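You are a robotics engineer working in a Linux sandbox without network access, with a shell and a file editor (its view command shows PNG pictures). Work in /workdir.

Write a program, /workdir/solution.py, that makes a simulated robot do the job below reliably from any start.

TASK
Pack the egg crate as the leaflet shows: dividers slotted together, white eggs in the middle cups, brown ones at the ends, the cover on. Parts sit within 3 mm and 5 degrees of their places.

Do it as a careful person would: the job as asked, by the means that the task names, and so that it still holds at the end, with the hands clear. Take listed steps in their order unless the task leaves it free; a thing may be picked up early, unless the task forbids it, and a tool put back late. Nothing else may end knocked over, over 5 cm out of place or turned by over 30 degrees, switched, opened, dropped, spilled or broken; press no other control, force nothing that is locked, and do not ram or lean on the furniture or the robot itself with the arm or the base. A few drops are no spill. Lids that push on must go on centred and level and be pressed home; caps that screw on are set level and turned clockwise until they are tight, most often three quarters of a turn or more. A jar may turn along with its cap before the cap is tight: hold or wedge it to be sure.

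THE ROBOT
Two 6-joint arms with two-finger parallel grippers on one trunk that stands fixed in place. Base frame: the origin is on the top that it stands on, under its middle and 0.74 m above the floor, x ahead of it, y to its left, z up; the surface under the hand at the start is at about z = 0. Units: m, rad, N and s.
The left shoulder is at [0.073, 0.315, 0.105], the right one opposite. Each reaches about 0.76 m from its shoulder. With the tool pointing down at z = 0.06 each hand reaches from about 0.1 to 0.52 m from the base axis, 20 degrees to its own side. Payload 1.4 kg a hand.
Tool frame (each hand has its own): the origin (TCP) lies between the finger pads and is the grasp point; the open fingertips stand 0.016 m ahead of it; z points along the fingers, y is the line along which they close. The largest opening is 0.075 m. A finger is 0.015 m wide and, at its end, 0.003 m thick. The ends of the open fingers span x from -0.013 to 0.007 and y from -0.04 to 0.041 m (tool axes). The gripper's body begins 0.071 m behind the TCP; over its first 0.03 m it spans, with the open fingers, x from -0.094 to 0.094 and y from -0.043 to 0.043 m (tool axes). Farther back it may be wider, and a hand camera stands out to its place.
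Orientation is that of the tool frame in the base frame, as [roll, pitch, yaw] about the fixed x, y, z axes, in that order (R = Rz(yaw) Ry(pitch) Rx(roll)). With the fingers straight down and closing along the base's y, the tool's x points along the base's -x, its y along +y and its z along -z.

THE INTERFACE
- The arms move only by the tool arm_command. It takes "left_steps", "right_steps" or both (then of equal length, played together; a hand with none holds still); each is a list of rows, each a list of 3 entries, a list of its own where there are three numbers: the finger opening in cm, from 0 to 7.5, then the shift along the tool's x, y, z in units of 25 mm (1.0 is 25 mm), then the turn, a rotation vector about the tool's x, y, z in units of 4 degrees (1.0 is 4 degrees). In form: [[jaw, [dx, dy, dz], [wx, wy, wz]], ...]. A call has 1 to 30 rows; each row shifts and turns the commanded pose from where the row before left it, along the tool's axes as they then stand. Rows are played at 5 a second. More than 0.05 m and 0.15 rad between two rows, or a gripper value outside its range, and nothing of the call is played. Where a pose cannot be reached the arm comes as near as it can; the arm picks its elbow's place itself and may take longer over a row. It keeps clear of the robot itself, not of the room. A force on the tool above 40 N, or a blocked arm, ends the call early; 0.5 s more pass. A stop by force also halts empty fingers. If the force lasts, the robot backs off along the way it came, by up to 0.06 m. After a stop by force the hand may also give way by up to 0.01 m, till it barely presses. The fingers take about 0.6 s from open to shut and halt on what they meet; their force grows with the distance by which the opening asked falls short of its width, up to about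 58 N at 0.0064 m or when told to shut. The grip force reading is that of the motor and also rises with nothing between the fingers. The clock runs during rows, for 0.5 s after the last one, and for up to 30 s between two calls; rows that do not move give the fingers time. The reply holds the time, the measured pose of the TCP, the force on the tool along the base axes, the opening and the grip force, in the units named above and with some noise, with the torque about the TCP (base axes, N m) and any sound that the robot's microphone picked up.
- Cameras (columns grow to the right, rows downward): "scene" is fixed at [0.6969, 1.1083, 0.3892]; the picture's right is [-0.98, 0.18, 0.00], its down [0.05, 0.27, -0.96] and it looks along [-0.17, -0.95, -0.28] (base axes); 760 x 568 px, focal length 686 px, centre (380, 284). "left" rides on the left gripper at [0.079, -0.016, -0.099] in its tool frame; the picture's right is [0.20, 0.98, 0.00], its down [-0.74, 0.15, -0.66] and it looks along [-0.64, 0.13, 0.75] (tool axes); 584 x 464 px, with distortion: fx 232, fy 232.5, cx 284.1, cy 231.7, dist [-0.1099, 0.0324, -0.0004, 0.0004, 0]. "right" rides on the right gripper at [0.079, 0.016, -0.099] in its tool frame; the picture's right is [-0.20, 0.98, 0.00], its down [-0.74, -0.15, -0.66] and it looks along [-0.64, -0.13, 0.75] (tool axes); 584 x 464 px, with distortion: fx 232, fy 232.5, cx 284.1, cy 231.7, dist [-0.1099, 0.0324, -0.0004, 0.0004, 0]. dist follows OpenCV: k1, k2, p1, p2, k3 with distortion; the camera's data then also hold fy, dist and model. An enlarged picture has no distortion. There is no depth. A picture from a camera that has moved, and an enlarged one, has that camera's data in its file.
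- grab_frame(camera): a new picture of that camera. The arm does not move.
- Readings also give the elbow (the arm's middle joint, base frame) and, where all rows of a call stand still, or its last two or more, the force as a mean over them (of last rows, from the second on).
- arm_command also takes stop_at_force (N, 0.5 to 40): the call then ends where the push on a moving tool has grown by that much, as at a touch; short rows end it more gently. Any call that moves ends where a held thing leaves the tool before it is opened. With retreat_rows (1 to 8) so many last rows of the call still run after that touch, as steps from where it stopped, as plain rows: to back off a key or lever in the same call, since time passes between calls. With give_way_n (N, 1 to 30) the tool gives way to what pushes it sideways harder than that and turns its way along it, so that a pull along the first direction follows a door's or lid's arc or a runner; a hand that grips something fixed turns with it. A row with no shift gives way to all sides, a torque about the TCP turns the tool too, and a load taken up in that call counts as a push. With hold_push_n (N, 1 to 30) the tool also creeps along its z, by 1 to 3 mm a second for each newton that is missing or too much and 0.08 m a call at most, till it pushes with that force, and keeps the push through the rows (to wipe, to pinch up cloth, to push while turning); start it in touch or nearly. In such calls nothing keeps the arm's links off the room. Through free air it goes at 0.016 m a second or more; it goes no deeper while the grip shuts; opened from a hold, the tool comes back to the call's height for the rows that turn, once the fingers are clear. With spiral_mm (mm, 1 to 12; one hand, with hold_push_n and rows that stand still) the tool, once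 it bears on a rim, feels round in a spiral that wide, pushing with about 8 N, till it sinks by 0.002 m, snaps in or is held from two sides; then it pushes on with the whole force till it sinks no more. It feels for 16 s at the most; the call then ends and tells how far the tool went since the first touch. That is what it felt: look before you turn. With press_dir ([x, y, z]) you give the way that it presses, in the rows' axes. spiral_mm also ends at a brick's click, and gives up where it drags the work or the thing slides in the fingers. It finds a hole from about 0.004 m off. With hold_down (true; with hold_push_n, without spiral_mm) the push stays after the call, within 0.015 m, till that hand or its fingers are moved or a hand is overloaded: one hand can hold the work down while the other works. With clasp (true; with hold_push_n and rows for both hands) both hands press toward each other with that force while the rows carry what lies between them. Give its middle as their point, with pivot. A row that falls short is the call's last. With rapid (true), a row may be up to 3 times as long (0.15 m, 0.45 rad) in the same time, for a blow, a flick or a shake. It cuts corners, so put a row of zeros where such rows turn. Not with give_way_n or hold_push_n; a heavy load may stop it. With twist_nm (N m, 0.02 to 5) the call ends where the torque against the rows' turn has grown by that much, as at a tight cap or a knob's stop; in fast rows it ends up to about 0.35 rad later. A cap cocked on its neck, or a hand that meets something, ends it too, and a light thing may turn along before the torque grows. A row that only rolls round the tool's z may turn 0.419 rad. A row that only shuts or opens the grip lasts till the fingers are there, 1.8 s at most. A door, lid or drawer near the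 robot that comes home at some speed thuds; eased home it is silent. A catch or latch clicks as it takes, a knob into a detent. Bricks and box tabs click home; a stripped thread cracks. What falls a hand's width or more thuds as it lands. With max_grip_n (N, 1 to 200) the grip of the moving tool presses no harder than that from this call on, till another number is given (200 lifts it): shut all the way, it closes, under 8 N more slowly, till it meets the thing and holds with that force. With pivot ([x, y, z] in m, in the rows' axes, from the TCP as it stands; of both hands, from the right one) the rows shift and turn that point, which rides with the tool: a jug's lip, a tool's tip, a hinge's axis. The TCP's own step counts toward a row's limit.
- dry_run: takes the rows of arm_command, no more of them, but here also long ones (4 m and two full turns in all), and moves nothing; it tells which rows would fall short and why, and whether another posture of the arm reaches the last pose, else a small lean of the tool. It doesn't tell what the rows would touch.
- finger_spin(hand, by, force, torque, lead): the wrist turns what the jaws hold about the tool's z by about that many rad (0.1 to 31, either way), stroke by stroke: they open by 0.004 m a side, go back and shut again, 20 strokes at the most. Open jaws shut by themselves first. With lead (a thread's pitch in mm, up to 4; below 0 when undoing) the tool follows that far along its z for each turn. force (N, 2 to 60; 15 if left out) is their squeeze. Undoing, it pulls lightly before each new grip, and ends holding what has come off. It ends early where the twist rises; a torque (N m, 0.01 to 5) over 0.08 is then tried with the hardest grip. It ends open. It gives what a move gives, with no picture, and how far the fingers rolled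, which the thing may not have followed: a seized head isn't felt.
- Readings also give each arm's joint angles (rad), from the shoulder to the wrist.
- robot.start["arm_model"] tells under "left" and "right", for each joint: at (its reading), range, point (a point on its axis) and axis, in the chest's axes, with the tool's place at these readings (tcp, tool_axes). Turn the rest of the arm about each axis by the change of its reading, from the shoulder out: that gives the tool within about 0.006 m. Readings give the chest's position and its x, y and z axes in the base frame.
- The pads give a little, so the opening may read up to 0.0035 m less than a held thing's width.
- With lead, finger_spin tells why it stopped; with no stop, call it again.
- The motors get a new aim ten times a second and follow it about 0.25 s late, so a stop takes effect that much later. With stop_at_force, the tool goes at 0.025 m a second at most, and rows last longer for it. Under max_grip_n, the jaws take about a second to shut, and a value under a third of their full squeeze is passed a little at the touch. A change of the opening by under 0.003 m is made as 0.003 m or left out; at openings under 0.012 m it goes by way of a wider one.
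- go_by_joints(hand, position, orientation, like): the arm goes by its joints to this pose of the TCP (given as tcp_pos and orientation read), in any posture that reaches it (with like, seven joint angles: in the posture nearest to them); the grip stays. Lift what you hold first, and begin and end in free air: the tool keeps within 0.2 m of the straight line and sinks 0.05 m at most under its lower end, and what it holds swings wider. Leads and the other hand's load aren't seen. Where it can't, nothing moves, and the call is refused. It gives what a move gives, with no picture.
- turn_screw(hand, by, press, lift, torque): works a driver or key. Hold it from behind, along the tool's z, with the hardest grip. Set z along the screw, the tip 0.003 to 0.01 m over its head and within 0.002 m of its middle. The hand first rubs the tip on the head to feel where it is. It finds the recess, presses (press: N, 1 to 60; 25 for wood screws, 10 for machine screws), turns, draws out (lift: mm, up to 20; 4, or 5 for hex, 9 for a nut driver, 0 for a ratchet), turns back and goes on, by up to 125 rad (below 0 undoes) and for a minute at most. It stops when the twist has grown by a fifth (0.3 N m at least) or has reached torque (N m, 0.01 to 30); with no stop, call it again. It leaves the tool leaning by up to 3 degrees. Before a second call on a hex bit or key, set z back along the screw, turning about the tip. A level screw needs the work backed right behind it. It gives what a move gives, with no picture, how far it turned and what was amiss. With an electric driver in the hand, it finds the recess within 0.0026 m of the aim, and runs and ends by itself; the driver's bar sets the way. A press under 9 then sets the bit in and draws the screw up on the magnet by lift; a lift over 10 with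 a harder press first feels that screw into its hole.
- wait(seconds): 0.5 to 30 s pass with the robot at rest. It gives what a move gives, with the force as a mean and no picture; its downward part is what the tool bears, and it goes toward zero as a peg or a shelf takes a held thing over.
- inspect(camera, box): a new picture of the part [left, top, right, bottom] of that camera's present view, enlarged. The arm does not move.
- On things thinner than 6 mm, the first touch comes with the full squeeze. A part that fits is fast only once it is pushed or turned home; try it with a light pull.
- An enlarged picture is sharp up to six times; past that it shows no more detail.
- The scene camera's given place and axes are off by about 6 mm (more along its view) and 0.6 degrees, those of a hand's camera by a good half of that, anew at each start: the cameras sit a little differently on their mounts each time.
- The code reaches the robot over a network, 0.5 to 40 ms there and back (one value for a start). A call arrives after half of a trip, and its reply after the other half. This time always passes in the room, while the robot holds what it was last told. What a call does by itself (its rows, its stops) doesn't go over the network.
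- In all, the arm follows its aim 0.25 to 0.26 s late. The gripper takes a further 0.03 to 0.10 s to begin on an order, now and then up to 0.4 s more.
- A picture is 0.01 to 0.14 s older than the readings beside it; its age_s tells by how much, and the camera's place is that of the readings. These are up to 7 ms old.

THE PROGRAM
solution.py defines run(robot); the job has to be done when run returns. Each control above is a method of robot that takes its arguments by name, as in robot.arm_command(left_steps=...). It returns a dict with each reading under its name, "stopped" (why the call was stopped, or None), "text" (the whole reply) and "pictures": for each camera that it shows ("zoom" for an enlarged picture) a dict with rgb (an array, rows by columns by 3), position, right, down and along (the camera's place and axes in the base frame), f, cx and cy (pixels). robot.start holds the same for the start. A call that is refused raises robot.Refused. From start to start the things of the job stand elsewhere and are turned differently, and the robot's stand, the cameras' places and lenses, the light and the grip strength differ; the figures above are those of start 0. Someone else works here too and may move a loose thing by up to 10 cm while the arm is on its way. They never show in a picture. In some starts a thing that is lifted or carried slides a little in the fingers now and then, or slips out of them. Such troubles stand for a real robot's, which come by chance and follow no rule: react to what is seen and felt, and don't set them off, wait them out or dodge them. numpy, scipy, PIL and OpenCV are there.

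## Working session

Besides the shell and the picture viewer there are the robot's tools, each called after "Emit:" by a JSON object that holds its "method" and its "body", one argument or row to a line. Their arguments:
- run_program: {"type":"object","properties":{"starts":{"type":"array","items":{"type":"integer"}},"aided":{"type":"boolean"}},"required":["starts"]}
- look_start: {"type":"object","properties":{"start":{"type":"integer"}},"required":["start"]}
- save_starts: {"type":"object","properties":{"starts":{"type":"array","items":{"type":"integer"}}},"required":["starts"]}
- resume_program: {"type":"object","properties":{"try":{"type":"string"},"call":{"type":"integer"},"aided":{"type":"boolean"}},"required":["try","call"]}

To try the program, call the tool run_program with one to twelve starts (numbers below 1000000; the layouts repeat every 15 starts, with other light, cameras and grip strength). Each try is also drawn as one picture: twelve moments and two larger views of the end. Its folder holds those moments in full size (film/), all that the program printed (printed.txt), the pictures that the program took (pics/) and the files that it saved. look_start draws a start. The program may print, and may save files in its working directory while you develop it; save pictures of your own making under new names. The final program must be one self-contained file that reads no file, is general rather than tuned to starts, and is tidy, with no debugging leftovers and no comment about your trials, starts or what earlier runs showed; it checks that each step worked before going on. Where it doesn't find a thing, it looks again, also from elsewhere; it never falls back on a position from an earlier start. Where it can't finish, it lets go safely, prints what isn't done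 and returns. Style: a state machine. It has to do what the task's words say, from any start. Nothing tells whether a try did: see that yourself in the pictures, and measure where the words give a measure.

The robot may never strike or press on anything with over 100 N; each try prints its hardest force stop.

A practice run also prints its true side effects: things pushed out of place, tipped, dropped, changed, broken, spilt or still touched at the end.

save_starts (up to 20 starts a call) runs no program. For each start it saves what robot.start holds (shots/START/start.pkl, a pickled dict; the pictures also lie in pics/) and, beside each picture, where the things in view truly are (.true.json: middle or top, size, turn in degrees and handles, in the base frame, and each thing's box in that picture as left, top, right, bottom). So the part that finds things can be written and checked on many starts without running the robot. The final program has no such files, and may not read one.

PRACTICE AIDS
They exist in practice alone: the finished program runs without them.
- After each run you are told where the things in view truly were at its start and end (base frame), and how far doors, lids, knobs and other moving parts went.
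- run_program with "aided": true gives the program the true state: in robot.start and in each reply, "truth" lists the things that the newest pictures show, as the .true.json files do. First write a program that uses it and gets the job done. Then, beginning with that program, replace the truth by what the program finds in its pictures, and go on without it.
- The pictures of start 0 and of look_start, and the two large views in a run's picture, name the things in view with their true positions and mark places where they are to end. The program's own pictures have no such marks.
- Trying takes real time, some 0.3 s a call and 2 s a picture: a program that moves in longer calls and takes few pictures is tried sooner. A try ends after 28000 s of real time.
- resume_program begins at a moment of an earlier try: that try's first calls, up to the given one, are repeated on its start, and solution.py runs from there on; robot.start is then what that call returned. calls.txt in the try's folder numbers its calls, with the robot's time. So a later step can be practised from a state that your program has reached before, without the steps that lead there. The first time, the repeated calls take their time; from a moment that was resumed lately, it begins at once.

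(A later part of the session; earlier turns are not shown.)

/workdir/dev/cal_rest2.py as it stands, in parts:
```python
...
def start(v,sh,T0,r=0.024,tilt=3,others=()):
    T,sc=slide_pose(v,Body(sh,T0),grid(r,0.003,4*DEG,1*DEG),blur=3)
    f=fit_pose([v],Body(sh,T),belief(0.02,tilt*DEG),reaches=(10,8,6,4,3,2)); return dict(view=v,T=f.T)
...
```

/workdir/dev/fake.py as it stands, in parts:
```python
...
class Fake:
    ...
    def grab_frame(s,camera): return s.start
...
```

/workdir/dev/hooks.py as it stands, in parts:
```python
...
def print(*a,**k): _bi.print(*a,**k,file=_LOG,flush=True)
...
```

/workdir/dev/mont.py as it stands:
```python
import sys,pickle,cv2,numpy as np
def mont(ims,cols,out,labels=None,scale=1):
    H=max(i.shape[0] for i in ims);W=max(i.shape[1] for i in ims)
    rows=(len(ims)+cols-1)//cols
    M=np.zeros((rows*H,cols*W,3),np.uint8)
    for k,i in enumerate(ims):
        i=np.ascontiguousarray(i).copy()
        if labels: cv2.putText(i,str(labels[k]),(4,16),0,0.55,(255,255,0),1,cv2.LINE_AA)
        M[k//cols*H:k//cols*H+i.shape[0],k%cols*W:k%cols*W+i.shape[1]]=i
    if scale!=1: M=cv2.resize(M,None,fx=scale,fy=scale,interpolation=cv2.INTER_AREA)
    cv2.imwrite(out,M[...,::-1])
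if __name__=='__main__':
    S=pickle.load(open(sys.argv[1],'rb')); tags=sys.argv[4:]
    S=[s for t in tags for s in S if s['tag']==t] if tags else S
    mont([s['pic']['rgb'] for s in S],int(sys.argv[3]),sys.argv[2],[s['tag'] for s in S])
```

```bash
cd /workdir; cat src/13_hands.py src/14_job.py
```

```text
# ---------------------------------------------------------------- taking and putting

# How a thing may lie in the fingers when they have shut, and how it may slide later; about the TCP.
GRIPPED = {"flat": spread(mm(1, 0.3, 1), np.array([0.6, 0.7, 0.3]) * DEG), "round": spread(mm(1, 0.5, 1), 2 * DEG)}
SLID = {"flat": spread(mm(4, 0.3, 4), np.array([1, 5, 1]) * DEG), "round": spread(mm(4, 0.5, 4), 8 * DEG)}
KNOCKED = spread(mm(3, 3, 4), 6 * DEG)
JOSTLED = resting(1 * MM, 0.3 * DEG)
# The height over its seat at which a thing may first touch, and how widely it feels round when blocked.
ENTRY = {"long": 19 * MM, "short": 26 * MM, "cover": 20 * MM}
DITHER = {"long": (0.9 * MM, 0.5 * MM, 0.22 * DEG), "short": (0.9 * MM, 0.5 * MM, 0.33 * DEG),
          "cover": (2.5 * MM, 2.5 * MM, 0.8 * DEG)}
PUSH, MOST_BLOCKS = 3 * MM, 9


def build(thing):
    return "round" if thing.name in EGGS else "flat"


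def slide(load):
    """How a thing may have slid in the fingers, along the base axes."""
    return turned(about(SLID[build(load)], load.offset[:3, 3]), load.holder.T)


def misfit(thing, place):
    """The distance and the angle by which a thing is off a place."""
    off = inv(place.T) @ thing.T
    spin = 0 if thing.name in EGGS else abs(math.remainder(yaw_of(off), math.pi))
    return np.linalg.norm(off[:3, 3]), max(angle(off[:3, 2], Z), spin)


def sits(thing, place):
    distance, tilt = misfit(thing, place)
    return distance < 2.6 * MM and tilt < 3.2 * DEG


class Hands:
    """Takes things up and puts them down, looking as it goes."""

    def __init__(self, world, survey, scout):
        self.world, self.survey, self.scout = world, survey, scout

    def look(self, camera, *things, enlarge=None, dim=True):
        """Measures these things in a new view; it is a setback if one has gone, or doesn't show in good light."""
        world = self.world
        view = world.picture(camera, enlarge and enlarge.body())
        for thing in things:
            if thing is Table:
                continue
            if thing in world.arms:
                world.observe(view, thing)
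                continue
            if thing.holder in world.arms:
                world.observe(view, thing, 0.42, slide(thing))
                continue
            if thing in world.large and thing.holder is Table:
                seen = self.survey.follow(view, thing, dim)
            elif thing.name in DIVIDERS:
                seen = world.observe(view, thing, 0.42, turned(ASKEW, thing.T))
                thing.found = seen is not False or dim
            else:
                seen = world.observe(view, thing, 0.35, KNOCKED)
                thing.found = seen is not False or thing is world.cover
            if not thing.found or seen is False and not dim:
                raise Setback(f"the {thing.name} one isn't where it was")

    def hover(self, arm, goal, *things):
        """Goes to a pose that goes with these things, and sees to it that it still does."""
        planned = goal()
        self.scout.go(arm, planned)
        self.look(arm.camera, *things, dim=False)
        if distance_between(planned, goal()) > 25 * MM:
            raise Setback("things have moved")
        arm.settle(goal(), 3.5 * MM, 1.2 * DEG, 2)

    def lift(self, arm, height):
        arm.move(arm.hovering(arm.T, height)[0], 12 * MM)

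    def holds(self, arm, handling):
        return max(handling.width - 5 * MM, 0.4 * MM) < arm.width < handling.width + 4 * MM

    def take(self, plan):
        arm, thing, handling = plan.arm, plan.thing, plan.handling

        def above(height):
            return arm.hovering(thing.T @ plan.hold, height)[0]

        arm.jaw = handling.opening
        self.hover(arm, lambda: above(handling.lift), arm, thing.holder, thing)
        arm.move(above(2 * MM))
        self.look(arm.camera, thing.holder, thing)
        arm.settle(above(0), 1.2 * MM, 0.7 * DEG, 4)
        # Shutting centres the thing, and squares it if it is flat.
        off = gap(np.eye(4), inv(arm.T) @ above(0)) * ((1, 0, 1, 0, 1, 0) if build(thing) == "flat" else (1, 0, 1, 1, 1, 1))
        in_hand = nudged(np.eye(4), off) @ inv(plan.hold)
        arm.grip(0, handling.force)
        if not self.holds(arm, handling):
            arm.grip(handling.opening)
            thing.loosen(turned(ASKEW, thing.T) if thing.name in DIVIDERS else KNOCKED)
            raise Setback(f"the grip on the {thing.name} one failed")
        thing.put(arm, in_hand, about(GRIPPED[build(thing)], in_hand[:3, 3]))
        arm.load = thing
        self.lift(arm, handling.lift + 5 * MM)
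        if not self.holds(arm, handling):
            raise Setback(f"the {thing.name} one slipped")
        self.look(arm.camera, thing)

    def put(self, plan, place, spin):
        """Puts the load in a place. Where it doesn't go in, the hand looks anew at how it holds it."""
        world, arm, load, handling, holder = self.world, plan.arm, plan.thing, plan.handling, place.holder
        entry = ENTRY.get(place.kind, 4 * MM)

        def above(height):
            return arm.hovering(place.T @ spin @ inv(load.offset), height, place.T[:3, 3])[0]

        self.hover(arm, lambda: above(handling.lift_for(place)), holder, load)
        if place.kind == "cover":
            self.look(world.scene, holder, load, enlarge=load)
        arm.move(above(entry + 5 * MM), 12 * MM)
        arm.settle(above(entry + 5 * MM), 1.5 * MM, 0.5 * DEG, 2)
        self.look(arm.camera, holder, *[load] * (load.name not in DIVIDERS))
        if not self.holds(arm, handling):
            raise Setback(f"the {load.name} one slipped")
        if not (self.peck if place.kind in ENTRY else self.set_down)(arm, place.T @ spin):
            self.lift(arm, handling.lift_for(place))
            load.loosen(slide(load))
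            if holder is world.crate:
                holder.loosen(JOSTLED)
            if load.name in DIVIDERS:
                self.scout.go(arm, arm.hovering(plan.origin @ plan.hold, handling.lift + 10 * MM)[0])
                self.look(arm.camera, load)
            raise Setback(f"the {load.name} one doesn't go in")
        arm.load = None
        world.seat(load, place, place.offset @ spin, placed=True)
        arm.grip(handling.release)
        self.lift(arm, handling.lift)
        self.look(arm.camera, holder, load)

    def put_back(self, plan):
        """Sets the load down where it was taken, or else where it is."""
        arm = plan.arm
        arm.travel(arm.hovering(plan.origin @ inv(plan.thing.offset), plan.handling.lift)[0], self.world.obstacles(arm))
        self.set_down(arm, plan.thing.T, 40)
        arm.load, plan.thing.found = None, False
        arm.grip(plan.handling.opening)
        self.lift(arm, plan.handling.lift)

    def steer(self, arm, miss, drop):
        """The aim that corrects this much of the load's pose and lies so far under the hand."""
        load = arm.load
        aim = nudged(arm.aim, gap(arm.T, nudged(load.T, miss * (1, 1, 0, 1, 1, 1)) @ inv(load.offset)))
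        aim[2, 3] = arm.read[2, 3] - drop
        return aim

    def set_down(self, arm, seat, steps=8):
        """Lowers the load until it bears lightly on its seat."""
        for _ in range(steps):
            before = arm.load.at[2]
            aim = self.steer(arm, 0.6 * gap(arm.load.T, seat), 6.5 * MM)
            arm.play([between(arm.aim, aim, 0.5), aim, aim])
            if before - arm.load.at[2] < 1.2 * MM and arm.load.at[2] < seat[2, 3] + 4 * MM:
                arm.rise(3 * MM)
                return True
        return False

    def peck(self, arm, seat):
        """Lowers the load into a narrow seat in light pecks, feeling round where it is blocked."""
        load, target, lag, blocks, stuck = arm.load, seat, 1.5 * MM, 0, False
        lowest = load.at[2] - seat[2, 3]
        while blocks <= MOST_BLOCKS:
            last = target
            if stuck:
                target = seat @ flat(*DRAWS[blocks, :3] * DITHER[load.name] * min(blocks / 5, 1))
            push = PUSH if 11 * MM < lowest < 23 * MM else 2 * PUSH
            aim = self.steer(arm, 0.5 * gap(load.T, last) + gap(last, target), load.at[2] - seat[2, 3] - lowest + push + lag)
            arm.play([shifted(aim, Z * h) for h in (mm(13, 13, 13, 8, 4, 0, 0) if stuck else mm(1.2, 0, 0))])
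            height = load.at[2] - seat[2, 3]
            sunk, lowest = lowest - height, min(lowest, height)
            stuck = sunk < 1.2 * MM
            if height < (4 * MM if stuck else -1 * MM):
                arm.rise(arm.read[2, 3] - arm.aim[2, 3] - lag)
                return True
            if height > 18.5 * MM and lag < 5 * MM:
                lag, stuck = min(lag + 0.7 * max(push - sunk, 0), 5 * MM), False
            blocks += stuck
        return False

    def drag(self, arm, hook, pull):
        """Hooks the shut fingers into the cover's top and draws it nearer."""
        cover = self.world.cover

        def above(height):
            return arm.hovering(cover.T @ hook, height)[0]

        arm.jaw = 0.0
        self.hover(arm, lambda: above(40 * MM), cover)
        arm.move(above(18 * MM))
        self.look(arm.camera, cover)
        arm.settle(above(18 * MM), 1.5 * MM, 1 * DEG, 3)
        arm.move(above(0), 6 * MM)
        arm.settle(above(0), 2 * MM, 1.5 * DEG, 2)
        start = arm.at
        arm.shift(np.r_[pull, 0, 0, 0], 6 * MM)
        cover.put(Table, shifted(cover.T, 0.85 * (arm.at - start) * (1, 1, 0)), resting(10 * MM, 6 * DEG))
        arm.shift(np.r_[-6 * MM * unit(pull), 0, 0, 0])
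        self.lift(arm, 45 * MM)
        self.look(arm.camera, cover)


# ---------------------------------------------------------------- the job

# Setbacks allowed since a thing last reached its goal: of one kind, and in all.
MOST_ALIKE, MOST_SETBACKS = 4, 10
MOST_STEPS, MOST_RESEATS = 200, 8


class Job:
    """The state machine: each state is a method that returns the next state."""

    def __init__(self, robot):
        self.world = World(robot)
        self.survey, self.planner = Survey(self.world), Planner(self.world)
        self.scout = Scout(self.world, self.survey)
        self.hands = Hands(self.world, self.survey, self.scout)
        self.plan, self.arm, self.examined = None, None, set()
        self.setbacks, self.unfound, self.reseats, self.inspected = [], None, 0, False

    def run(self):
        state = self.search
        for step in itertools.count():
            try:
                state = state()
            except (Setback, self.world.robot.Refused) as trouble:
                print(f"Setback: {trouble}.")
                self.setbacks.append(str(trouble))
                state = None if state == self.retire else self.recover
            if state is None:
                return self.report()
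            if state == self.choose and (step > MOST_STEPS or self.stalled()) or step > 2 * MOST_STEPS:
                state = self.retire

    def stalled(self):
        return len(self.setbacks) > MOST_SETBACKS or any(self.setbacks.count(text) > MOST_ALIKE for text in self.setbacks)

    def open_goals(self):
        return [goal for goal in self.world.goals if not self.fills(self.world.occupant(goal), goal)]

    def fills(self, thing, goal):
        return thing is not None and goal in self.world.goals and thing.name == goal.kind

    def free(self, places, thing):
        return [(place, 0.0) for place in places if place.kind in (thing.name, "egg" * (thing.name in EGGS))
                and self.world.occupant(place) is None]

    # ---- states

    def search(self):
        """Looks about until every thing is found, or there is nowhere left to look from."""
        for view in self.scout.views(self.arm):
            self.survey.take_in(view)
            if not self.survey.missing():
                break
        self.unfound = self.survey.missing()
        for thing in self.world.named(*DIVIDERS):
            self.judge(thing)
        return self.choose

    def choose(self):
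        """Decides on the next thing to move, in the leaflet's order."""
        world, goals = self.world, self.open_goals()
        if self.arm and self.arm.load:
            return self.put
        if not goals:
            return self.retire
        if self.survey.missing() != self.unfound:
            return self.search
        if not world.crate.known:
            self.unfound = None
            raise Setback("the crate isn't found")
        kind = goals[0].kind
        if kind == "cover" and not self.inspected:
            return self.inspect
        things = [thing for thing in world.named(*(EGG_COUNT if kind in EGGS else [kind]))
                  if thing.known and not self.fills(thing, thing.place)]
        things.sort(key=lambda thing: (thing.place is not None, thing.name != "white"))
        for thing in things:
            if thing.name in EGGS and thing.holder is Table and thing not in self.examined:
                self.scout.examine(thing)
                self.examined.add(thing)
            self.plan = self.planner.direct(thing, self.free(world.goals, thing))
            if self.plan:
                return self.take
        for thing in things:
            rests = self.free(world.cups + world.slots, thing)
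            if kind == "cover" and self.planner.can_take(thing):
                rests = self.planner.table_spots(self.scout.views_toward(thing))
            self.plan = self.planner.by_way_of(thing, rests, self.free(world.goals, thing))
            if self.plan:
                return self.take
        if kind == "cover" and things:
            return self.drag
        self.unfound = None
        raise Setback(f"no {kind} one can be brought to its place")

    def take(self):
        self.arm = self.plan.arm
        try:
            self.hands.take(self.plan)
        except Setback:
            self.planner.failed.append(self.plan.thing.T @ self.plan.hold)
            raise
        return self.put

    def put(self):
        world, arm, handling, load = self.world, self.arm, self.plan.handling, self.arm.load
        places = [(self.plan.place, 0.0)] + [(place, 2.0) for place, _ in self.free(world.goals, load) if self.plan.place in world.goals]
        places += [(place, 6.0) for place, _ in self.free(world.cups + world.slots, load)]
        place, spin = self.planner.seat(arm, handling, [entry for entry in places if entry[0].holder.known])
        self.inspected &= load is world.cover
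        self.hands.put(self.plan, place, spin)
        self.judge(load)
        if self.fills(load, load.place):
            self.setbacks.clear()
        return self.choose

    def judge(self, thing):
        """Takes a thing's place from it if it doesn't sit well there, so that it is put in anew."""
        if thing.place in self.world.goals and not sits(thing, thing.place) and self.reseats < MOST_RESEATS:
            print(f"The {thing.name} one doesn't sit well.")
            thing.place, self.reseats = None, self.reseats + 1

    def drag(self):
        self.arm, hook, pull = self.planner.hook()
        self.hands.drag(self.arm, hook, pull)
        return self.choose

    def inspect(self):
        """Looks the packed crate over from two sides before the cover goes on."""
        world, crate = self.world, self.world.crate
        for self.arm in self.scout.visit(crate, crate.at + Z * 38 * MM, 2):
            self.hands.look(self.arm.camera, crate, *world.contents(crate), enlarge=crate, dim=False)
        for thing in world.contents(crate):
            self.judge(thing)
        self.inspected = True
        return self.choose

    def recover(self):
        """Finds out what the hand still holds and gets it clear."""
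        arm = self.arm
        if arm is not None:
            if arm.load and not self.hands.holds(arm, self.plan.handling):
                arm.load.put(Table, arm.load.T, np.eye(6))
                arm.load.found, arm.load = False, None
            if arm.at[2] < 0.12:
                self.hands.lift(arm, 50 * MM)
        return self.choose

    def retire(self):
        """Leaves the hands empty and clear."""
        if self.arm is not None:
            if self.arm.load:
                self.hands.put_back(self.plan)
            self.scout.raise_arm(self.arm)

    def report(self):
        left = [goal.kind for goal in self.open_goals()]
        print(f"Not done: {', '.join(left)} not in place." if left else "The crate is packed.")


def run(robot):
    Job(robot).run()
```

```bash
cd /workdir; cat dev/hooks.py dev/job.py; cat dev/sh.sh dev/sum.py dev/vm.py
```

```text
# ======== DEV HOOKS
import pickle as _pk, time as _tm
np.set_printoptions(precision=2,suppress=True,linewidth=170)
def fmt(d): return '('+' '.join(f'{x*1e3:.1f}' for x in d[:3])+' | '+' '.join(f'{x/DEG:.2f}' for x in d[3:])+')'
def truth_T(th,z=0): return flat(th['centre'][0],th['centre'][1],th['yaw']*DEG,z)
import builtins as _bi
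_LOG=open('log.txt','w')
def print(*a,**k): _bi.print(*a,**k,file=_LOG,flush=True)
_N=[0]; OBS=[]; CASES=[]; LAST={}
import sys as _sys, types as _ty
_m=_ty.ModuleType('sol'); _sys.modules['sol']=_m
for _c in (Shape,EggShape,Group,Body): _c.__module__='sol'; setattr(_m,_c.__name__,_c)
_vinit=View.__init__
def _vinit2(self,picture): _vinit(self,picture); self.picture=picture; self.truth=LAST.get('truth')
View.__init__=_vinit2
CAP=[600]
class Spy:
    def __init__(s,r): s.r=r; s.start=r.start; s.Refused=r.Refused; s.n=0
    def __getattr__(s,k):
        def f(**a):
            if s.n>CAP[0]: raise RuntimeError('call cap')
            out=getattr(s.r,k)(**a); s.n+=1; LAST['n']=s.n
            if out.get('truth'): LAST['any']=out['truth']
            if out.get('pictures'): LAST['truth']=out.get('truth')
            for key in out:
                if any(x in key for x in('sound','heard','reach','short','microphone')): print('   !!',key,out[key])
            return out
        return f
def true_things(name=''):
    t=LAST.get('truth') or []
    t=t['things'] if isinstance(t,dict) else t
    return [x for x in t if name in x['name']]
def dev_run(body):
    def run(robot):
        t=robot.start.get('truth'); ALL['start']=(t['things'] if isinstance(t,dict) and 'things' in t else t['scene']['things'] if isinstance(t,dict) else t)
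        try: body(Spy(robot))
        finally: _pk.dump(OBS,open('obs.pkl','wb')); _pk.dump(CASES,open('cases.pkl','wb'))
    return run
def _draw(view,body,others):
    e=Edges(view,body,others)
    if not hasattr(view,'canvas'): view.canvas=view.rgb.copy()
    if not len(e): return
    px=view.project(apply(body.T,e.points)); f,m=e.search(body.T,1.5,0.6)
    for p,q,mm_ in zip(px,f,m):
        ok=mm_>0.4 and np.linalg.norm(p-q)<1.05
        cv2.circle(view.canvas,(int(p[0]*16),int(p[1]*16)),11,(0,255,0) if ok else (255,0,0),-1,cv2.LINE_AA,4)
def _name(shape):
    for k,v in SHAPES.items():
        if v is shape: return k
    return 'G:'+_name(shape.bodies[0].shape) if isinstance(shape,Group) else 'hand'
_sp=search_pose; SAVE=[1]
def search_pose(view,body,doubt,others=()):
    fit=_sp(view,body,doubt,others)
    if not hasattr(view,'n'): _N[0]+=1; view.n=_N[0]
    who=_sys._getframe(1).f_code.co_name
    if who!='search': print(f'     {who} v{view.n} {view.camera.name} {_name(body.shape)} at {fit.T[:3,3]*1e3} s{fit.support:.2f} n{fit.count}'+(f' axis {fit.T[:3,2]}' if who=='refined' else ''))
    if who in('confirm','count_eggs','refined') and fit.support>.4 or not hasattr(view,'canvas'):
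        _draw(view,Body(body.shape,fit.T),others) if who!='search' else setattr(view,'canvas',view.rgb.copy()); cv2.imwrite(f'v{view.n:03d}.jpg',view.canvas[...,::-1],[1,92])
    return fit
_search=World.search
def _search2(self,view,frame,extra=0.0):
    fit=_search(self,view,frame,extra)
    b=frame.body()
    print(f'   see v{view.n} {view.camera.name} {frame.name}{" wide" if np.any(extra) else ""}: s{fit.support:.2f} n{fit.count} {fmt(gap(b.T,fit.T))}')
    _draw(view,Body(b.shape,fit.T),self.occluders(view,frame))
    cv2.imwrite(f'v{view.n:03d}.jpg',view.canvas[...,::-1],[1,92])
    if view.camera.name!='scene' and fit.info is not None and frame in self.large and frame.holder is Table or frame in self.arms and fit.info is not None:
        a=view.camera.arm; OBS.append(dict(n=view.n,arm=a.name,read=a.read.copy(),aim=a.aim.copy(),given=view.camera.given,mount=view.camera.mount.value.copy(),load=a.load and a.load.name,name=frame.name,rel=inv(view.T)@fit.T,info=turned(fit.info,view.T[:3,:3].T),s=fit.support,count=fit.count,truth=[t for t in (LAST.get('any') or []) if 'crate' in t['name'] or 'leaflet' in t['name']]))
    if SAVE[0] and frame.name in SAVE: CASES.append(dict(n=view.n,cam=view.camera.name,pic=view.picture,VT=view.T.copy(),name=frame.name,body=b,fit=fit.T,s=fit.support,doubt=self.chart.doubt(frame,view.camera)+extra,others=self.occluders(view,frame),held=getattr(frame,'holder',None) in self.arms,truth=getattr(view,'truth',None)))
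    return fit
World.search=_search2
_loosen=Thing.loosen
def _loosen2(self,doubt):
    if _sys._getframe(1).f_code.co_name=='accept': print('   JUMP',self.name)
    _loosen(self,doubt)
Thing.loosen=_loosen2
_aloosen=Arm.loosen
def _aloosen2(self,d): print('   JUMP hand'); _aloosen(self,d)
Arm.loosen=_aloosen2
ALL={}
def compare(w):
    t=list(ALL.get('start') or []); out=[]
    for th in w.things:
        if not th.known or th.name in('board','rack') or th.holder is w.rack and th.name=='short': continue
        key={'long':'long div','short':'short div','crate':'egg crate','egg':'hen'}.get(th.name,th.name)
        c=[x for x in t if key in x['name']]
        if not c: out.append(th.name+'?'); continue
        x=min(c,key=lambda x:np.linalg.norm(th.at[:2]-x['centre'][:2])); d=np.linalg.norm(th.at[:2]-x['centre'][:2])*1e3
        if th.name in EGGS: out.append(f"{th.name[0]}{d:.0f}"+('' if th.place else f"(tilt {angle(th.T[:3,2],Z)/DEG:.0f}/{x.get('tilt')} h{math.atan2(th.T[1,2],th.T[0,2])/DEG:.0f})"))
        else: out.append(f"{th.name[:4]} {d:.0f}/{math.remainder(yaw_of(th.T)/DEG-x['yaw'],180):.1f}")
    return ' '.join(out)
_play=Arm.play
VERB=[1]
def _play2(self,aims,**o):
    try: _play(self,aims,**o)
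    finally:
        if VERB[0]: print(f'      {self.name[0]} {len(aims)}r at {self.at*1e3} lag {fmt(gap(self.read,self.aim))} F{self.force} w{self.width*1e3:.1f} g{self.squeeze}')
Arm.play=_play2

def _truth():
    t=LAST.get('any') or []
    return t['things'] if isinstance(t,dict) else t
def _near(thing):
    mid=apply(thing.T,(thing.shape.corners.min(0)+thing.shape.corners.max(0))/2)
    key={'long':'long div','short':'short div','crate':'egg crate','egg':'hen'}.get(thing.name,thing.name)
    c=[x for x in _truth() if key in x['name']]
    if not c: return ''
    x=min(c,key=lambda x:np.linalg.norm(mid-x['centre']))
    return f"TRUE d{(mid-x['centre'])*1e3} tilt {x.get('tilt')} (est {angle(thing.T[:3,2],Z)/DEG:.1f})"
def _wrap(name):
    f=getattr(Job,name)
    def g(self):
        print(f'== {name} call {LAST.get("n")} cpu {_tm.process_time()-_T0:.0f}')
        if name=='recover': LAST['sb']=LAST.get('sb',0)+1
        r=f(self)
        if name=='search': print('   missing',self.survey.missing(),compare(self.world))
        if name=='choose' and r==self.take:
            p=self.plan; T=p.thing.T@p.hold
            print(f'   PLAN {p.arm.name} {p.thing.name} at {p.thing.at*1e3} {[k for k,v in globals().items() if v is p.handling][0]} cost {p.cost:.2f} tilt {angle(T[:3,2],-Z)/DEG:.0f} -> {p.place.kind} {p.place.T[:3,3]*1e3}')
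        if name in('put','take'): print('   ',self.plan.thing.name,_near(self.plan.thing))
        if name=='inspect':
            for t in self.world.contents(self.world.crate): print('   INSP',t.name,t.place and fmt(gap(np.eye(4),inv(t.place.T)@t.T)),_near(t))
        return r
    setattr(Job,name,g)
_T0=_tm.process_time()
for _n in ('search','choose','take','put','drag','inspect','recover','retire'): _wrap(_n)
_steer=Hands.steer
def _steer2(self,arm,miss,drop):
    print(f'      steer z {arm.load.at[2]*1e3:.1f} miss {fmt(miss)} drop {drop*1e3:.1f} Fz {arm.force[2]}')
    return _steer(self,arm,miss,drop)
Hands.steer=_steer2
_grip=Arm.grip
def _grip2(self,*a):
    _grip(self,*a); print(f'      grip {a} -> {self.width*1e3:.1f} {self.squeeze}')
Arm.grip=_grip2
_look=Hands.look
def _look2(self,camera,*things,**k):
    try: _look(self,camera,*things,**k)
    finally:
        w=self.world; c=[x for x in _truth() if 'egg crate' in x['name']]
        for a in w.arms:
            if a.load and c and w.crate in things:
                th=a.load; mid=apply(th.T,(th.shape.corners.min(0)+th.shape.corners.max(0))/2)
                key={'long':'long div','short':'short div'}.get(th.name,th.name); xs=[x for x in _truth() if key in x['name']]
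                if xs:
                    x=min(xs,key=lambda x:np.linalg.norm(mid-x['centre'])); C=truth_T(c[0],CRATE_FEET)
                    if C[:3,0]@w.crate.T[:3,0]<0: C=C@flat(0,0,math.pi)
                    d=apply(inv(w.crate.T),mid)-apply(inv(C),x['centre'])
                    print(f"   HELD {th.name} est-true {d*1e3} yaw {math.remainder((yaw_of(th.T)-yaw_of(w.crate.T))/DEG-x['yaw']+c[0]['yaw'],180):.1f} tilt {x.get('tilt')}/{angle(th.T[:3,2],Z)/DEG:.1f}")
Hands.look=_look2
SAVE[:]=[1,'long','short']; VERB[0]=0
def _body(robot):
    job=Job(robot)
    try: job.run()
    except Exception:
        import traceback; print(traceback.format_exc()); _bi.print(traceback.format_exc()[-600:])
    _bi.print(f'setbacks {LAST.get("sb",0)} reseats {job.reseats} open {[g.kind for g in job.open_goals()]} calls {LAST.get("n")} cpu {_tm.process_time()-_T0:.0f}')
run=dev_run(_body)
#!/bin/sh
# sh.sh run_dir from to [width]
awk -v a=$2 -v b=$3 '/^== /{c=$4+0} c>=a && c<=b' /workdir/runs/$1/log.txt | sed 's/^ *//; s/miss //; s/steer //; s/^see //' | grep -v -E "^(refined|count_eggs|find|confirm) " | cut -c1-${4:-100}
import sys,glob,re
# sum.py run [start] [-v]: short account of runs
a=[x for x in sys.argv[1:] if x!='-v']; V='-v' in sys.argv
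for d in sorted(glob.glob(f'/workdir/runs/{int(a[0]):03d}_start{a[1] if len(a)>1 else "*"}'),key=lambda d:int(d.split('start')[1])):
    print('####',d.split('/')[-1]); L=open(d+'/log.txt').read().split('\n'); out=[]; insp=[]; steer=0; call=0
    for l in L:
        if l.startswith('=='):
            call=l.split()[3]
            if steer>4: out.append(f'<{steer} pecks>')
            steer=0
            if insp: out.append('INSP '+' '.join(insp)); insp=[]
            if l.split()[1] in('drag','search') and call!='None': out.append(f'{l.split()[1].upper()}@{call}')
        elif 'steer' in l: steer+=1
        elif 'PLAN' in l:
            m=re.match(r' *PLAN (\w+) (\w+) at \[(.*?)\] (\w+) cost (\S+) tilt (\S+) -> (\w+) \[(.*?)\]',l); p=m[3].split(); q=m[8].split()
            odd=m[4] not in('BY_EDGE','BY_SHELL') or m[7] in('egg','spot') or m[2] in('brown','white') and abs(float(p[2])-38)>2.5
            out.append(f'{m[1][0].upper()}:{m[2]}/{m[6]}'+(f'({m[4][3:]} {float(p[0]):.0f},{float(p[1]):.0f},{float(p[2]):.0f}->{m[7]} {float(q[0]):.0f},{float(q[1]):.0f})' if odd else ''))
        elif 'INSP' in l:
            m=re.search(r'INSP (\w+).*tilt (\S+) \(est (\S+)\)',l)
            if m: insp.append(f'{m[1][0]}{m[2]}/{m[3]}')
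        elif 'missing' in l: out.append('['+l.strip()[8:(200 if V or call=='None' else 8+l.strip()[8:].index(']')+1)]+']')
        elif 'JUMP' in l: out.append('J:'+l.split()[1])
        elif re.search(r'Setback|!!|Error|sit well|Not done|packed',l): out.append(f'\n  *{call} {l.strip()[:110]}*')
    print(' '.join(out))
import sys,glob,cv2
sys.path.insert(0,'/workdir/dev')
from mont import mont
# vm.py run[_start] cols scale n n n
a=sys.argv[1].split('_'); d=sorted(glob.glob(f'/workdir/runs/{int(a[0]):03d}_start{a[1] if len(a)>1 else "*"}'))[0]; ns=[int(x) for x in sys.argv[4:]]
ims=[cv2.imread(f'{d}/v{n:03d}.jpg')[...,::-1] for n in ns]
ims=[i if i.shape[1]==584 else cv2.resize(i,(584,436),interpolation=cv2.INTER_AREA) for i in ims]
mont(ims,int(sys.argv[2]),'/workdir/v/a.png',ns,float(sys.argv[3]))
```

```bash
cd /workdir; sed -n 60,80p runs/022_start9/calls.txt | cut -c1-200; dev/sh.sh 022_start9 55 80 130 | head -80; cat solution.py | head -30
```

```text
60 134.8 s grab_frame
61 135.9 s inspect
62 140.2 s arm_command
63 140.2 s grab_frame
64 141.2 s inspect
65 143.6 s arm_command
66 148.2 s arm_command
67 148.2 s grab_frame
68 149.8 s inspect
69 154.8 s arm_command
70 154.8 s grab_frame
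71 157.8 s arm_command
72 158.7 s arm_command
73 160.4 s arm_command
74 160.4 s grab_frame
75 162.0 s arm_command
76 164.1 s arm_command
77 164.1 s grab_frame
78 169.5 s arm_command
79 169.5 s grab_frame
80 172.0 s arm_command
== choose call 68 cpu 45
PLAN left long at [600.04 349.79   6.06] BY_EDGE cost 1.93 tilt 25 -> long [440.04 173.9   10.52]
== take call 68 cpu 45
v41 left left: s0.71 n114 (0.1 -0.1 -0.1 | 0.05 -0.00 0.27)
v41 left rack: s0.03 n5 (-2.1 -4.9 -5.6 | -0.41 0.37 -0.59)
v41 left rack wide: s0.73 n136 (-31.5 -2.9 -35.6 | -0.18 7.12 -0.49)
JUMP hand
v41 left long: s0.50 n181 (-0.3 -2.4 1.0 | 2.31 5.24 0.17)
v41 left long wide: s0.63 n225 (1.0 -3.0 0.9 | -0.05 2.77 0.64)
v42 left rack: s0.07 n12 (0.1 0.6 2.0 | -0.10 -0.38 -0.46)
v42 left long: s0.10 n42 (-1.0 1.6 -2.8 | 0.27 -0.43 0.03)
v42 left long wide: s0.09 n40 (-1.2 -2.6 7.7 | 0.50 4.01 0.07)
grip (0, 200) -> 3.4 50.8
v43 left long: s0.04 n11 (-3.0 -1.3 -2.9 | 0.08 0.83 0.16)
v43 left long wide: s0.37 n63 (2.6 4.8 22.9 | -4.86 6.60 1.86)
long TRUE d[ 27.42 -25.95  -4.17] tilt 4 (est 1.3)
== put call 77 cpu 47
v44 left crate: s0.86 n511 (1.6 -3.5 2.3 | -0.17 -0.22 -0.19)
v44 left long: s0.15 n40 (-0.5 1.1 -1.8 | -0.45 -0.61 0.64)
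v44 left long wide: s0.26 n74 (4.7 2.1 -1.0 | 5.06 -2.61 1.27)
HELD long est-true [ 19.63   4.97 -39.31] yaw -0.8 tilt 9/6.8
v45 left crate: s0.87 n503 (0.4 1.4 -0.1 | 0.09 0.14 0.19)
HELD long est-true [ 18.59  -0.02 -39.96] yaw -0.2 tilt 7/0.1
z 33.6 (0.3 0.5 -11.5 | -0.04 0.03 0.08) drop 7.5 Fz 0.1
z 30.2 (0.3 0.4 -9.8 | -0.02 0.10 0.07) drop 6.3 Fz 0.5
z 27.7 (-0.3 0.1 -8.6 | -0.03 0.11 0.07) drop 6.3 Fz 0.9
z 24.8 (0.0 -0.5 -7.2 | -0.04 -0.07 -0.13) drop 6.3 Fz 0.7
z 22.1 (-0.1 -0.1 -5.8 | -0.01 -0.02 -0.05) drop 6.3 Fz 1.1
z 20.3 (-0.2 -0.2 -4.9 | -0.04 0.03 -0.08) drop 9.3 Fz 1.6
z 15.5 (0.2 -0.1 -2.5 | -0.01 -0.01 -0.05) drop 9.3 Fz -0.6
z 9.8 (-0.4 0.2 0.3 | 0.01 0.06 -0.07) drop 9.3 Fz 0.1
grip (0.012,) -> 12.5 0.3
v46 left crate: s0.93 n557 (0.0 0.3 0.2 | 0.11 -0.09 0.18)
v46 left long: s0.31 n129 (1.1 1.3 -0.0 | -0.55 0.91 1.06)
v46 left long wide: s0.47 n202 (6.9 -5.8 8.3 | 6.65 -0.09 2.07)
long TRUE d[ 2.3   0.79 -9.48] tilt 6 (est 0.1)
import numpy as np, cv2, time
def run(robot):
    print('start',robot.start['t'],robot.start['left_joint angles'],robot.start['left_tcp_pos'],robot.start['left_ft_force'])
    ims=[]
    for k in range(8):
        r=robot.grab_frame(camera='left'); p=r['pictures']['left']
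        g=cv2.cvtColor(np.asarray(p['rgb']),cv2.COLOR_RGB2GRAY).astype(np.float32)[20:220,180:480]; ims.append(g)
        print(r['t'],r['left_joint angles'],r['left_tcp_pos'],np.round(p['position'],4),np.round(cv2.phaseCorrelate(ims[0],g)[0],2))
        t=time.process_time()
        while time.process_time()-t<0.1*(1+k): pass
```

```bash
cd /workdir; cat > solution.py <<'EOF'
import numpy as np, cv2, time
def run(robot):
    print('start',robot.start['t'],robot.start['left_joint angles'],robot.start['left_tcp_pos'],robot.start['left_orientation'],robot.start['left_ft_force'])
    ims=[]
    for k in range(7):
        r=robot.grab_frame(camera='left'); p=r['pictures']['left']
        g=cv2.cvtColor(np.asarray(p['rgb']),cv2.COLOR_RGB2GRAY).astype(np.float32)[20:220,180:480]; ims.append(g)
        cv2.imwrite(f'e{k}.png',np.asarray(p['rgb'])[...,::-1])
        print(k,{a:b for a,b in p.items() if a in('age_s',)},np.round(p['position'],4),np.round(p['along'],4),np.round(cv2.phaseCorrelate(ims[0].copy(),g.copy())[0],2))
        t=time.process_time()
        while time.process_time()-t<0.05*(1+k): pass
    r=robot.wait(seconds=0.5); print(r['text'])
EOF
```

```text
(no output)
```

Emit:
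{"method": "resume_program", "body": {
  "try": "022_start9",
  "call": 69,
  "aided": true
}}

```text
start 9: the program ran to its end; ended at 157 s after 8 calls; force stops 0; side effects: none; picture: runs/024_start9/film.png
truly, at the start (base frame, m): egg crate middle [0.428, 0.185, 0.014], turned -59.0 degrees; long divider middle [0.583, 0.364, 0.019], turned -135.0 degrees; short divider middle [0.52, 0.428, 0.019], turned -135.0 degrees; short divider middle [0.552, 0.396, 0.019], turned -135.0 degrees; brown hen egg middle [0.211, -0.056, 0.038], turned -135.0 degrees; white hen egg middle [0.267, -0.001, 0.038], turned -135.0 degrees; brown hen egg middle [0.156, -0.111, 0.038], turned -135.0 degrees; brown hen egg middle [0.332, 0.161, 0.023], turned -90.0 degrees; white hen egg middle [0.101, -0.056, 0.038], turned -135.0 degrees; brown hen egg middle [0.156, -0.001, 0.038], turned -135.0 degrees; crate cover middle [0.734, 0.197, 0.047], turned 47.0 degrees; leaflet middle [0.527, -0.087, 0.133], turned -136.0 degrees
truly, at the end (base frame, m): egg crate middle [0.428, 0.185, 0.014], turned -59.0 degrees; long divider middle [0.583, 0.364, 0.019], turned -135.0 degrees; short divider middle [0.52, 0.428, 0.019], turned -135.0 degrees; short divider middle [0.552, 0.396, 0.019], turned -135.0 degrees; brown hen egg middle [0.211, -0.056, 0.038], turned -135.0 degrees; white hen egg middle [0.267, -0.001, 0.038], turned -135.0 degrees; brown hen egg middle [0.156, -0.111, 0.038], turned -135.0 degrees; brown hen egg middle [0.332, 0.161, 0.023], turned -90.0 degrees; white hen egg middle [0.101, -0.056, 0.038], turned -135.0 degrees; brown hen egg middle [0.156, -0.001, 0.038], turned -135.0 degrees; crate cover middle [0.734, 0.197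, 0.047], turned 47.0 degrees; leaflet middle [0.527, -0.087, 0.133], turned -136.0 degrees
start 154.8 [-0.054, 1.012, 0.0, 0.487, 1.414, 1.881, 0.703] [0.564, 0.3508, 0.0797] [3.055, 0.375, -2.367] [4.2, -0.3, 1.0]
0 {'age_s': 0.101} [0.5036 0.256  0.1414] [ 0.4816  0.7508 -0.4522] [0. 0.]
1 {'age_s': 0.09} [0.5038 0.256  0.1412] [ 0.4822  0.7508 -0.4516] [0.31 0.9 ]
2 {'age_s': 0.087} [0.5051 0.2562 0.1409] [ 0.4857  0.7511 -0.4472] [ 0.53 -0.38]
3 {'age_s': 0.08} [0.5057 0.2562 0.1411] [ 0.4876  0.7509 -0.4453] [-0.11 -0.11]
4 {'age_s': 0.076} [0.5058 0.2562 0.141 ] [ 0.4879  0.7509 -0.445 ] [-0.13 -0.09]
5 {'age_s': 0.079} [0.5058 0.2562 0.141 ] [ 0.488   0.7509 -0.4449] [0.15 0.14]
6 {'age_s': 0.108} [0.5059 0.2562 0.141 ] [ 0.4882  0.7509 -0.4447] [-0.06  0.01]
t: 157.4
left_tcp_pos: [0.5663, 0.3509, 0.0782]
left_orientation: [3.06, 0.38, -2.365]
left_ft_force: [3.6, -0.7, 0.5]
left_mean force: [4.06, 0.27, 0.69]
left_wrist_torque: [-0.01, 0.03, 0.02]
left_grip_width: 0.0336
left_grasp_force: 0.0
left_joint angles: [-0.052, 1.012, 0.0, 0.496, 1.398, 1.881, 0.703]
left_elbow: [0.3028, 0.3129, 0.245]
right_tcp_pos: [0.1463, -0.2272, 0.1262]
right_orientation: [-3.138, 0.0, -2.443]
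right_ft_force: [0.0, -0.2, 0.1]
right_mean force: [0.34, 0.18, 0.16]
right_wrist_torque: [0.0, -0.01, -0.02]
right_grip_width: 0.0749
right_grasp_force: 0.1
right_joint angles: [0.703, -0.447, 0.0, 2.166, 1.422, 1.574, 0.005]
right_elbow: [-0.0121, -0.361, 0.3428]
chest position: [-0.0, -0.0, 0.1048]
chest axes: [[1.0, 0.0, 0.0], [0.0, 1.0, 0.0], [0.0, 0.0, 1.0]]
```

```bash
cd /workdir; python3 - <<'EOF'
import cv2,numpy as np
d='runs/024_start9/'
ims=[cv2.imread(d+f'e{k}.png') for k in range(7)]
g=[cv2.cvtColor(i,cv2.COLOR_BGR2GRAY) for i in ims]
p=cv2.goodFeaturesToTrack(g[0][:260],60,0.05,8)
for k in range(1,7):
    q,s,_=cv2.calcOpticalFlowPyrLK(g[0],g[k],p,None)
    print(k,np.median((q-p)[s[:,0]==1],axis=0))
v=cv2.imread('runs/022_start9/v041.jpg')
cv2.imwrite('v/a.png',np.hstack([v,ims[0],ims[6]]))
EOF
```

```text
1 [[-1.0316925  1.9398117]]
2 [[-2.4507656  5.1695404]]
3 [[-3.7547913 10.830036 ]]
4 [[-8.473694 20.963673]]
5 [[-13.43959   20.003769]]
6 [[-17.05275  25.07367]]
```

View /workdir/v/a.png

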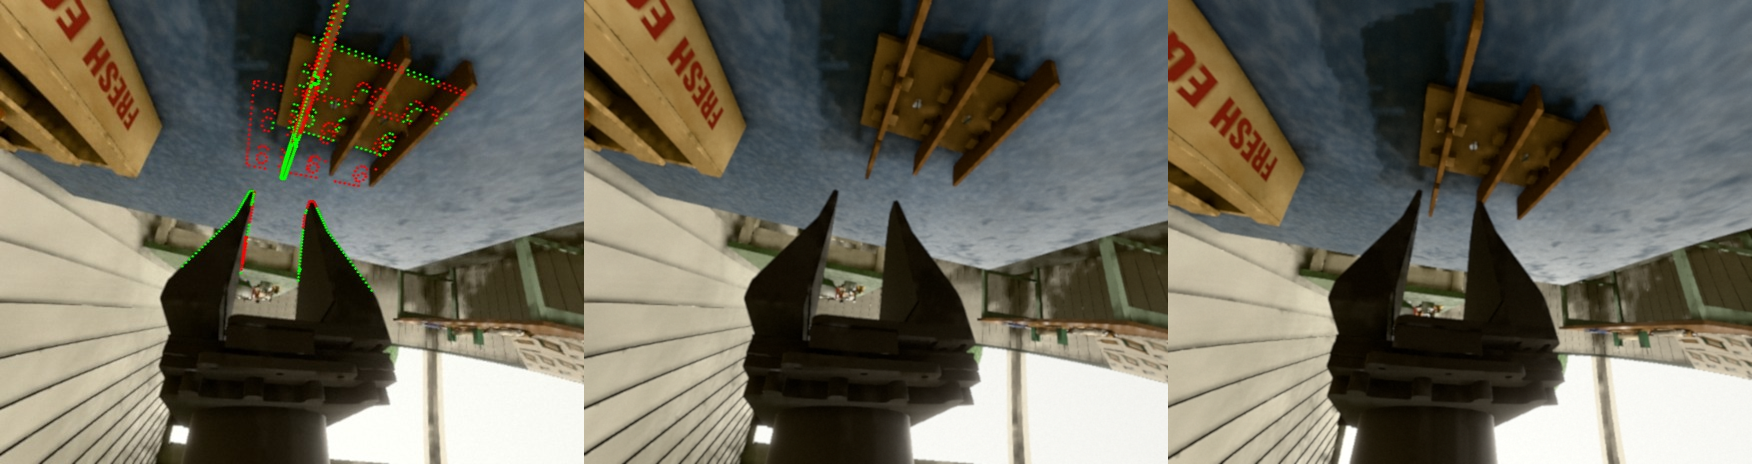

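```bash
cd /workdir; cat > solution.py <<'EOF'
import numpy as np, cv2, time
def run(robot):
    for k in range(16):
        r=robot.grab_frame(camera='left'); p=r['pictures']['left']
        cv2.imwrite(f'e{k}.png',np.asarray(p['rgb'])[...,::-1])
        t=r['truth']; t=t['things'] if isinstance(t,dict) else t
        print(k,p['age_s'],np.round(p['position'],4),np.round(p['along'],4),[(x['name'][:5],x.get('box')) for x in t if 'short' in x['name']], r['text'][:60].replace('\n',' '))
        t=time.process_time()
        while time.process_time()-t<0.2: pass
    r=robot.wait(seconds=0.5); print(r['t'])
EOF
```

```text
(no output)
```

Emit:
{"method": "resume_program", "body": {
  "try": "022_start9",
  "call": 69,
  "aided": true
}}

```text
start 9: the program ran to its end; ended at 159 s after 17 calls; force stops 0; side effects: none; picture: runs/025_start9/film.png
truly, at the start (base frame, m): egg crate middle [0.428, 0.185, 0.014], turned -59.0 degrees; long divider middle [0.583, 0.364, 0.019], turned -135.0 degrees; short divider middle [0.52, 0.428, 0.019], turned -135.0 degrees; short divider middle [0.552, 0.396, 0.019], turned -135.0 degrees; brown hen egg middle [0.211, -0.056, 0.038], turned -135.0 degrees; white hen egg middle [0.267, -0.001, 0.038], turned -135.0 degrees; brown hen egg middle [0.156, -0.111, 0.038], turned -135.0 degrees; brown hen egg middle [0.332, 0.161, 0.023], turned -90.0 degrees; white hen egg middle [0.101, -0.056, 0.038], turned -135.0 degrees; brown hen egg middle [0.156, -0.001, 0.038], turned -135.0 degrees; crate cover middle [0.734, 0.197, 0.047], turned 47.0 degrees; leaflet middle [0.527, -0.087, 0.133], turned -136.0 degrees
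truly, at the end (base frame, m): egg crate middle [0.428, 0.185, 0.014], turned -59.0 degrees; long divider middle [0.583, 0.364, 0.019], turned -135.0 degrees; short divider middle [0.52, 0.428, 0.019], turned -135.0 degrees; short divider middle [0.552, 0.396, 0.019], turned -135.0 degrees; brown hen egg middle [0.211, -0.056, 0.038], turned -135.0 degrees; white hen egg middle [0.267, -0.001, 0.038], turned -135.0 degrees; brown hen egg middle [0.156, -0.111, 0.038], turned -135.0 degrees; brown hen egg middle [0.332, 0.161, 0.023], turned -90.0 degrees; white hen egg middle [0.101, -0.056, 0.038], turned -135.0 degrees; brown hen egg middle [0.156, -0.001, 0.038], turned -135.0 degrees; crate cover middle [0.734, 0.197, 0.047], turned 47.0 degrees; leaflet middle [0.527, -0.087, 0.133], turned -136.0 degrees
0 0.101 [0.5036 0.256  0.1414] [ 0.4816  0.7508 -0.4522] [('short', None), ('short', None)] taken
1 0.097 [0.5052 0.2562 0.1409] [ 0.4859  0.7511 -0.4469] [('short', None), ('short', None)] taken
2 0.093 [0.5057 0.2562 0.141 ] [ 0.4877  0.7509 -0.4452] [('short', None), ('short', None)] taken
3 0.079 [0.5058 0.2562 0.1411] [ 0.488   0.7509 -0.4448] [('short', None), ('short', None)] taken
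4 0.075 [0.5058 0.2562 0.141 ] [ 0.488   0.7509 -0.4448] [('short', None), ('short', None)] taken
5 0.095 [0.5059 0.2562 0.141 ] [ 0.4881  0.7509 -0.4448] [('short', None), ('short', None)] taken
6 0.091 [0.5057 0.2562 0.1405] [ 0.4871  0.7509 -0.4459] [('short', None), ('short', None)] taken
7 0.077 [0.5052 0.2562 0.1393] [ 0.485   0.7508 -0.4484] [('short', None), ('short', None)] taken
8 0.107 [0.5052 0.2562 0.1393] [ 0.485   0.7508 -0.4484] [('short', None), ('short', None)] taken
9 0.093 [0.5052 0.2562 0.1393] [ 0.485   0.7508 -0.4484] [('short', None), ('short', None)] taken
10 0.089 [0.5052 0.2562 0.1393] [ 0.485   0.7508 -0.4484] [('short', None), ('short', None)] taken
11 0.075 [0.5052 0.2562 0.1393] [ 0.485   0.7508 -0.4484] [('short', None), ('short', None)] taken
12 0.105 [0.5052 0.2562 0.1393] [ 0.485   0.7508 -0.4484] [('short', None), ('short', None)] taken
13 0.081 [0.5052 0.2562 0.1393] [ 0.485   0.7508 -0.4484] [('short', None), ('short', None)] taken
14 0.077 [0.5052 0.2562 0.1393] [ 0.485   0.7508 -0.4484] [('short', None), ('short', None)] taken
15 0.087 [0.5052 0.2562 0.1393] [ 0.4851  0.7508 -0.4484] [('short', None), ('short', None)] taken
159.4
```

```bash
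cd /workdir; python3 - <<'EOF'
import cv2,numpy as np
d='runs/025_start9/'
ims=[cv2.imread(d+f'e{k}.png') for k in range(16)]
g=[cv2.cvtColor(i,cv2.COLOR_BGR2GRAY) for i in ims]
p=cv2.goodFeaturesToTrack(g[0][:200,280:480],60,0.05,8)+(280,0); p=p.astype(np.float32)
for k in range(1,16):
    q,s,_=cv2.calcOpticalFlowPyrLK(g[0],g[k],p,None,maxLevel=4)
    print(k,np.median((q-p)[s[:,0]==1],axis=0))
EOF
```

```text
1 [[0.15464783 5.3228645 ]]
2 [[-4.1969147 12.63546  ]]
3 [[-11.593506  21.829948]]
4 [[-19.732101  31.94191 ]]
5 [[-24.761261  39.01239 ]]
6 [[-32.897537  48.84375 ]]
7 [[-36.398773  52.564835]]
8 [[-36.40677   52.568893]]
9 [[-36.428345  53.500854]]
10 [[-36.259125  53.431534]]
11 [[-36.3627   53.51178]]
12 [[-36.145035  52.284454]]
13 [[-36.39279   54.344543]]
14 [[-36.372482  53.435043]]
15 [[-36.86682  54.37755]]
```

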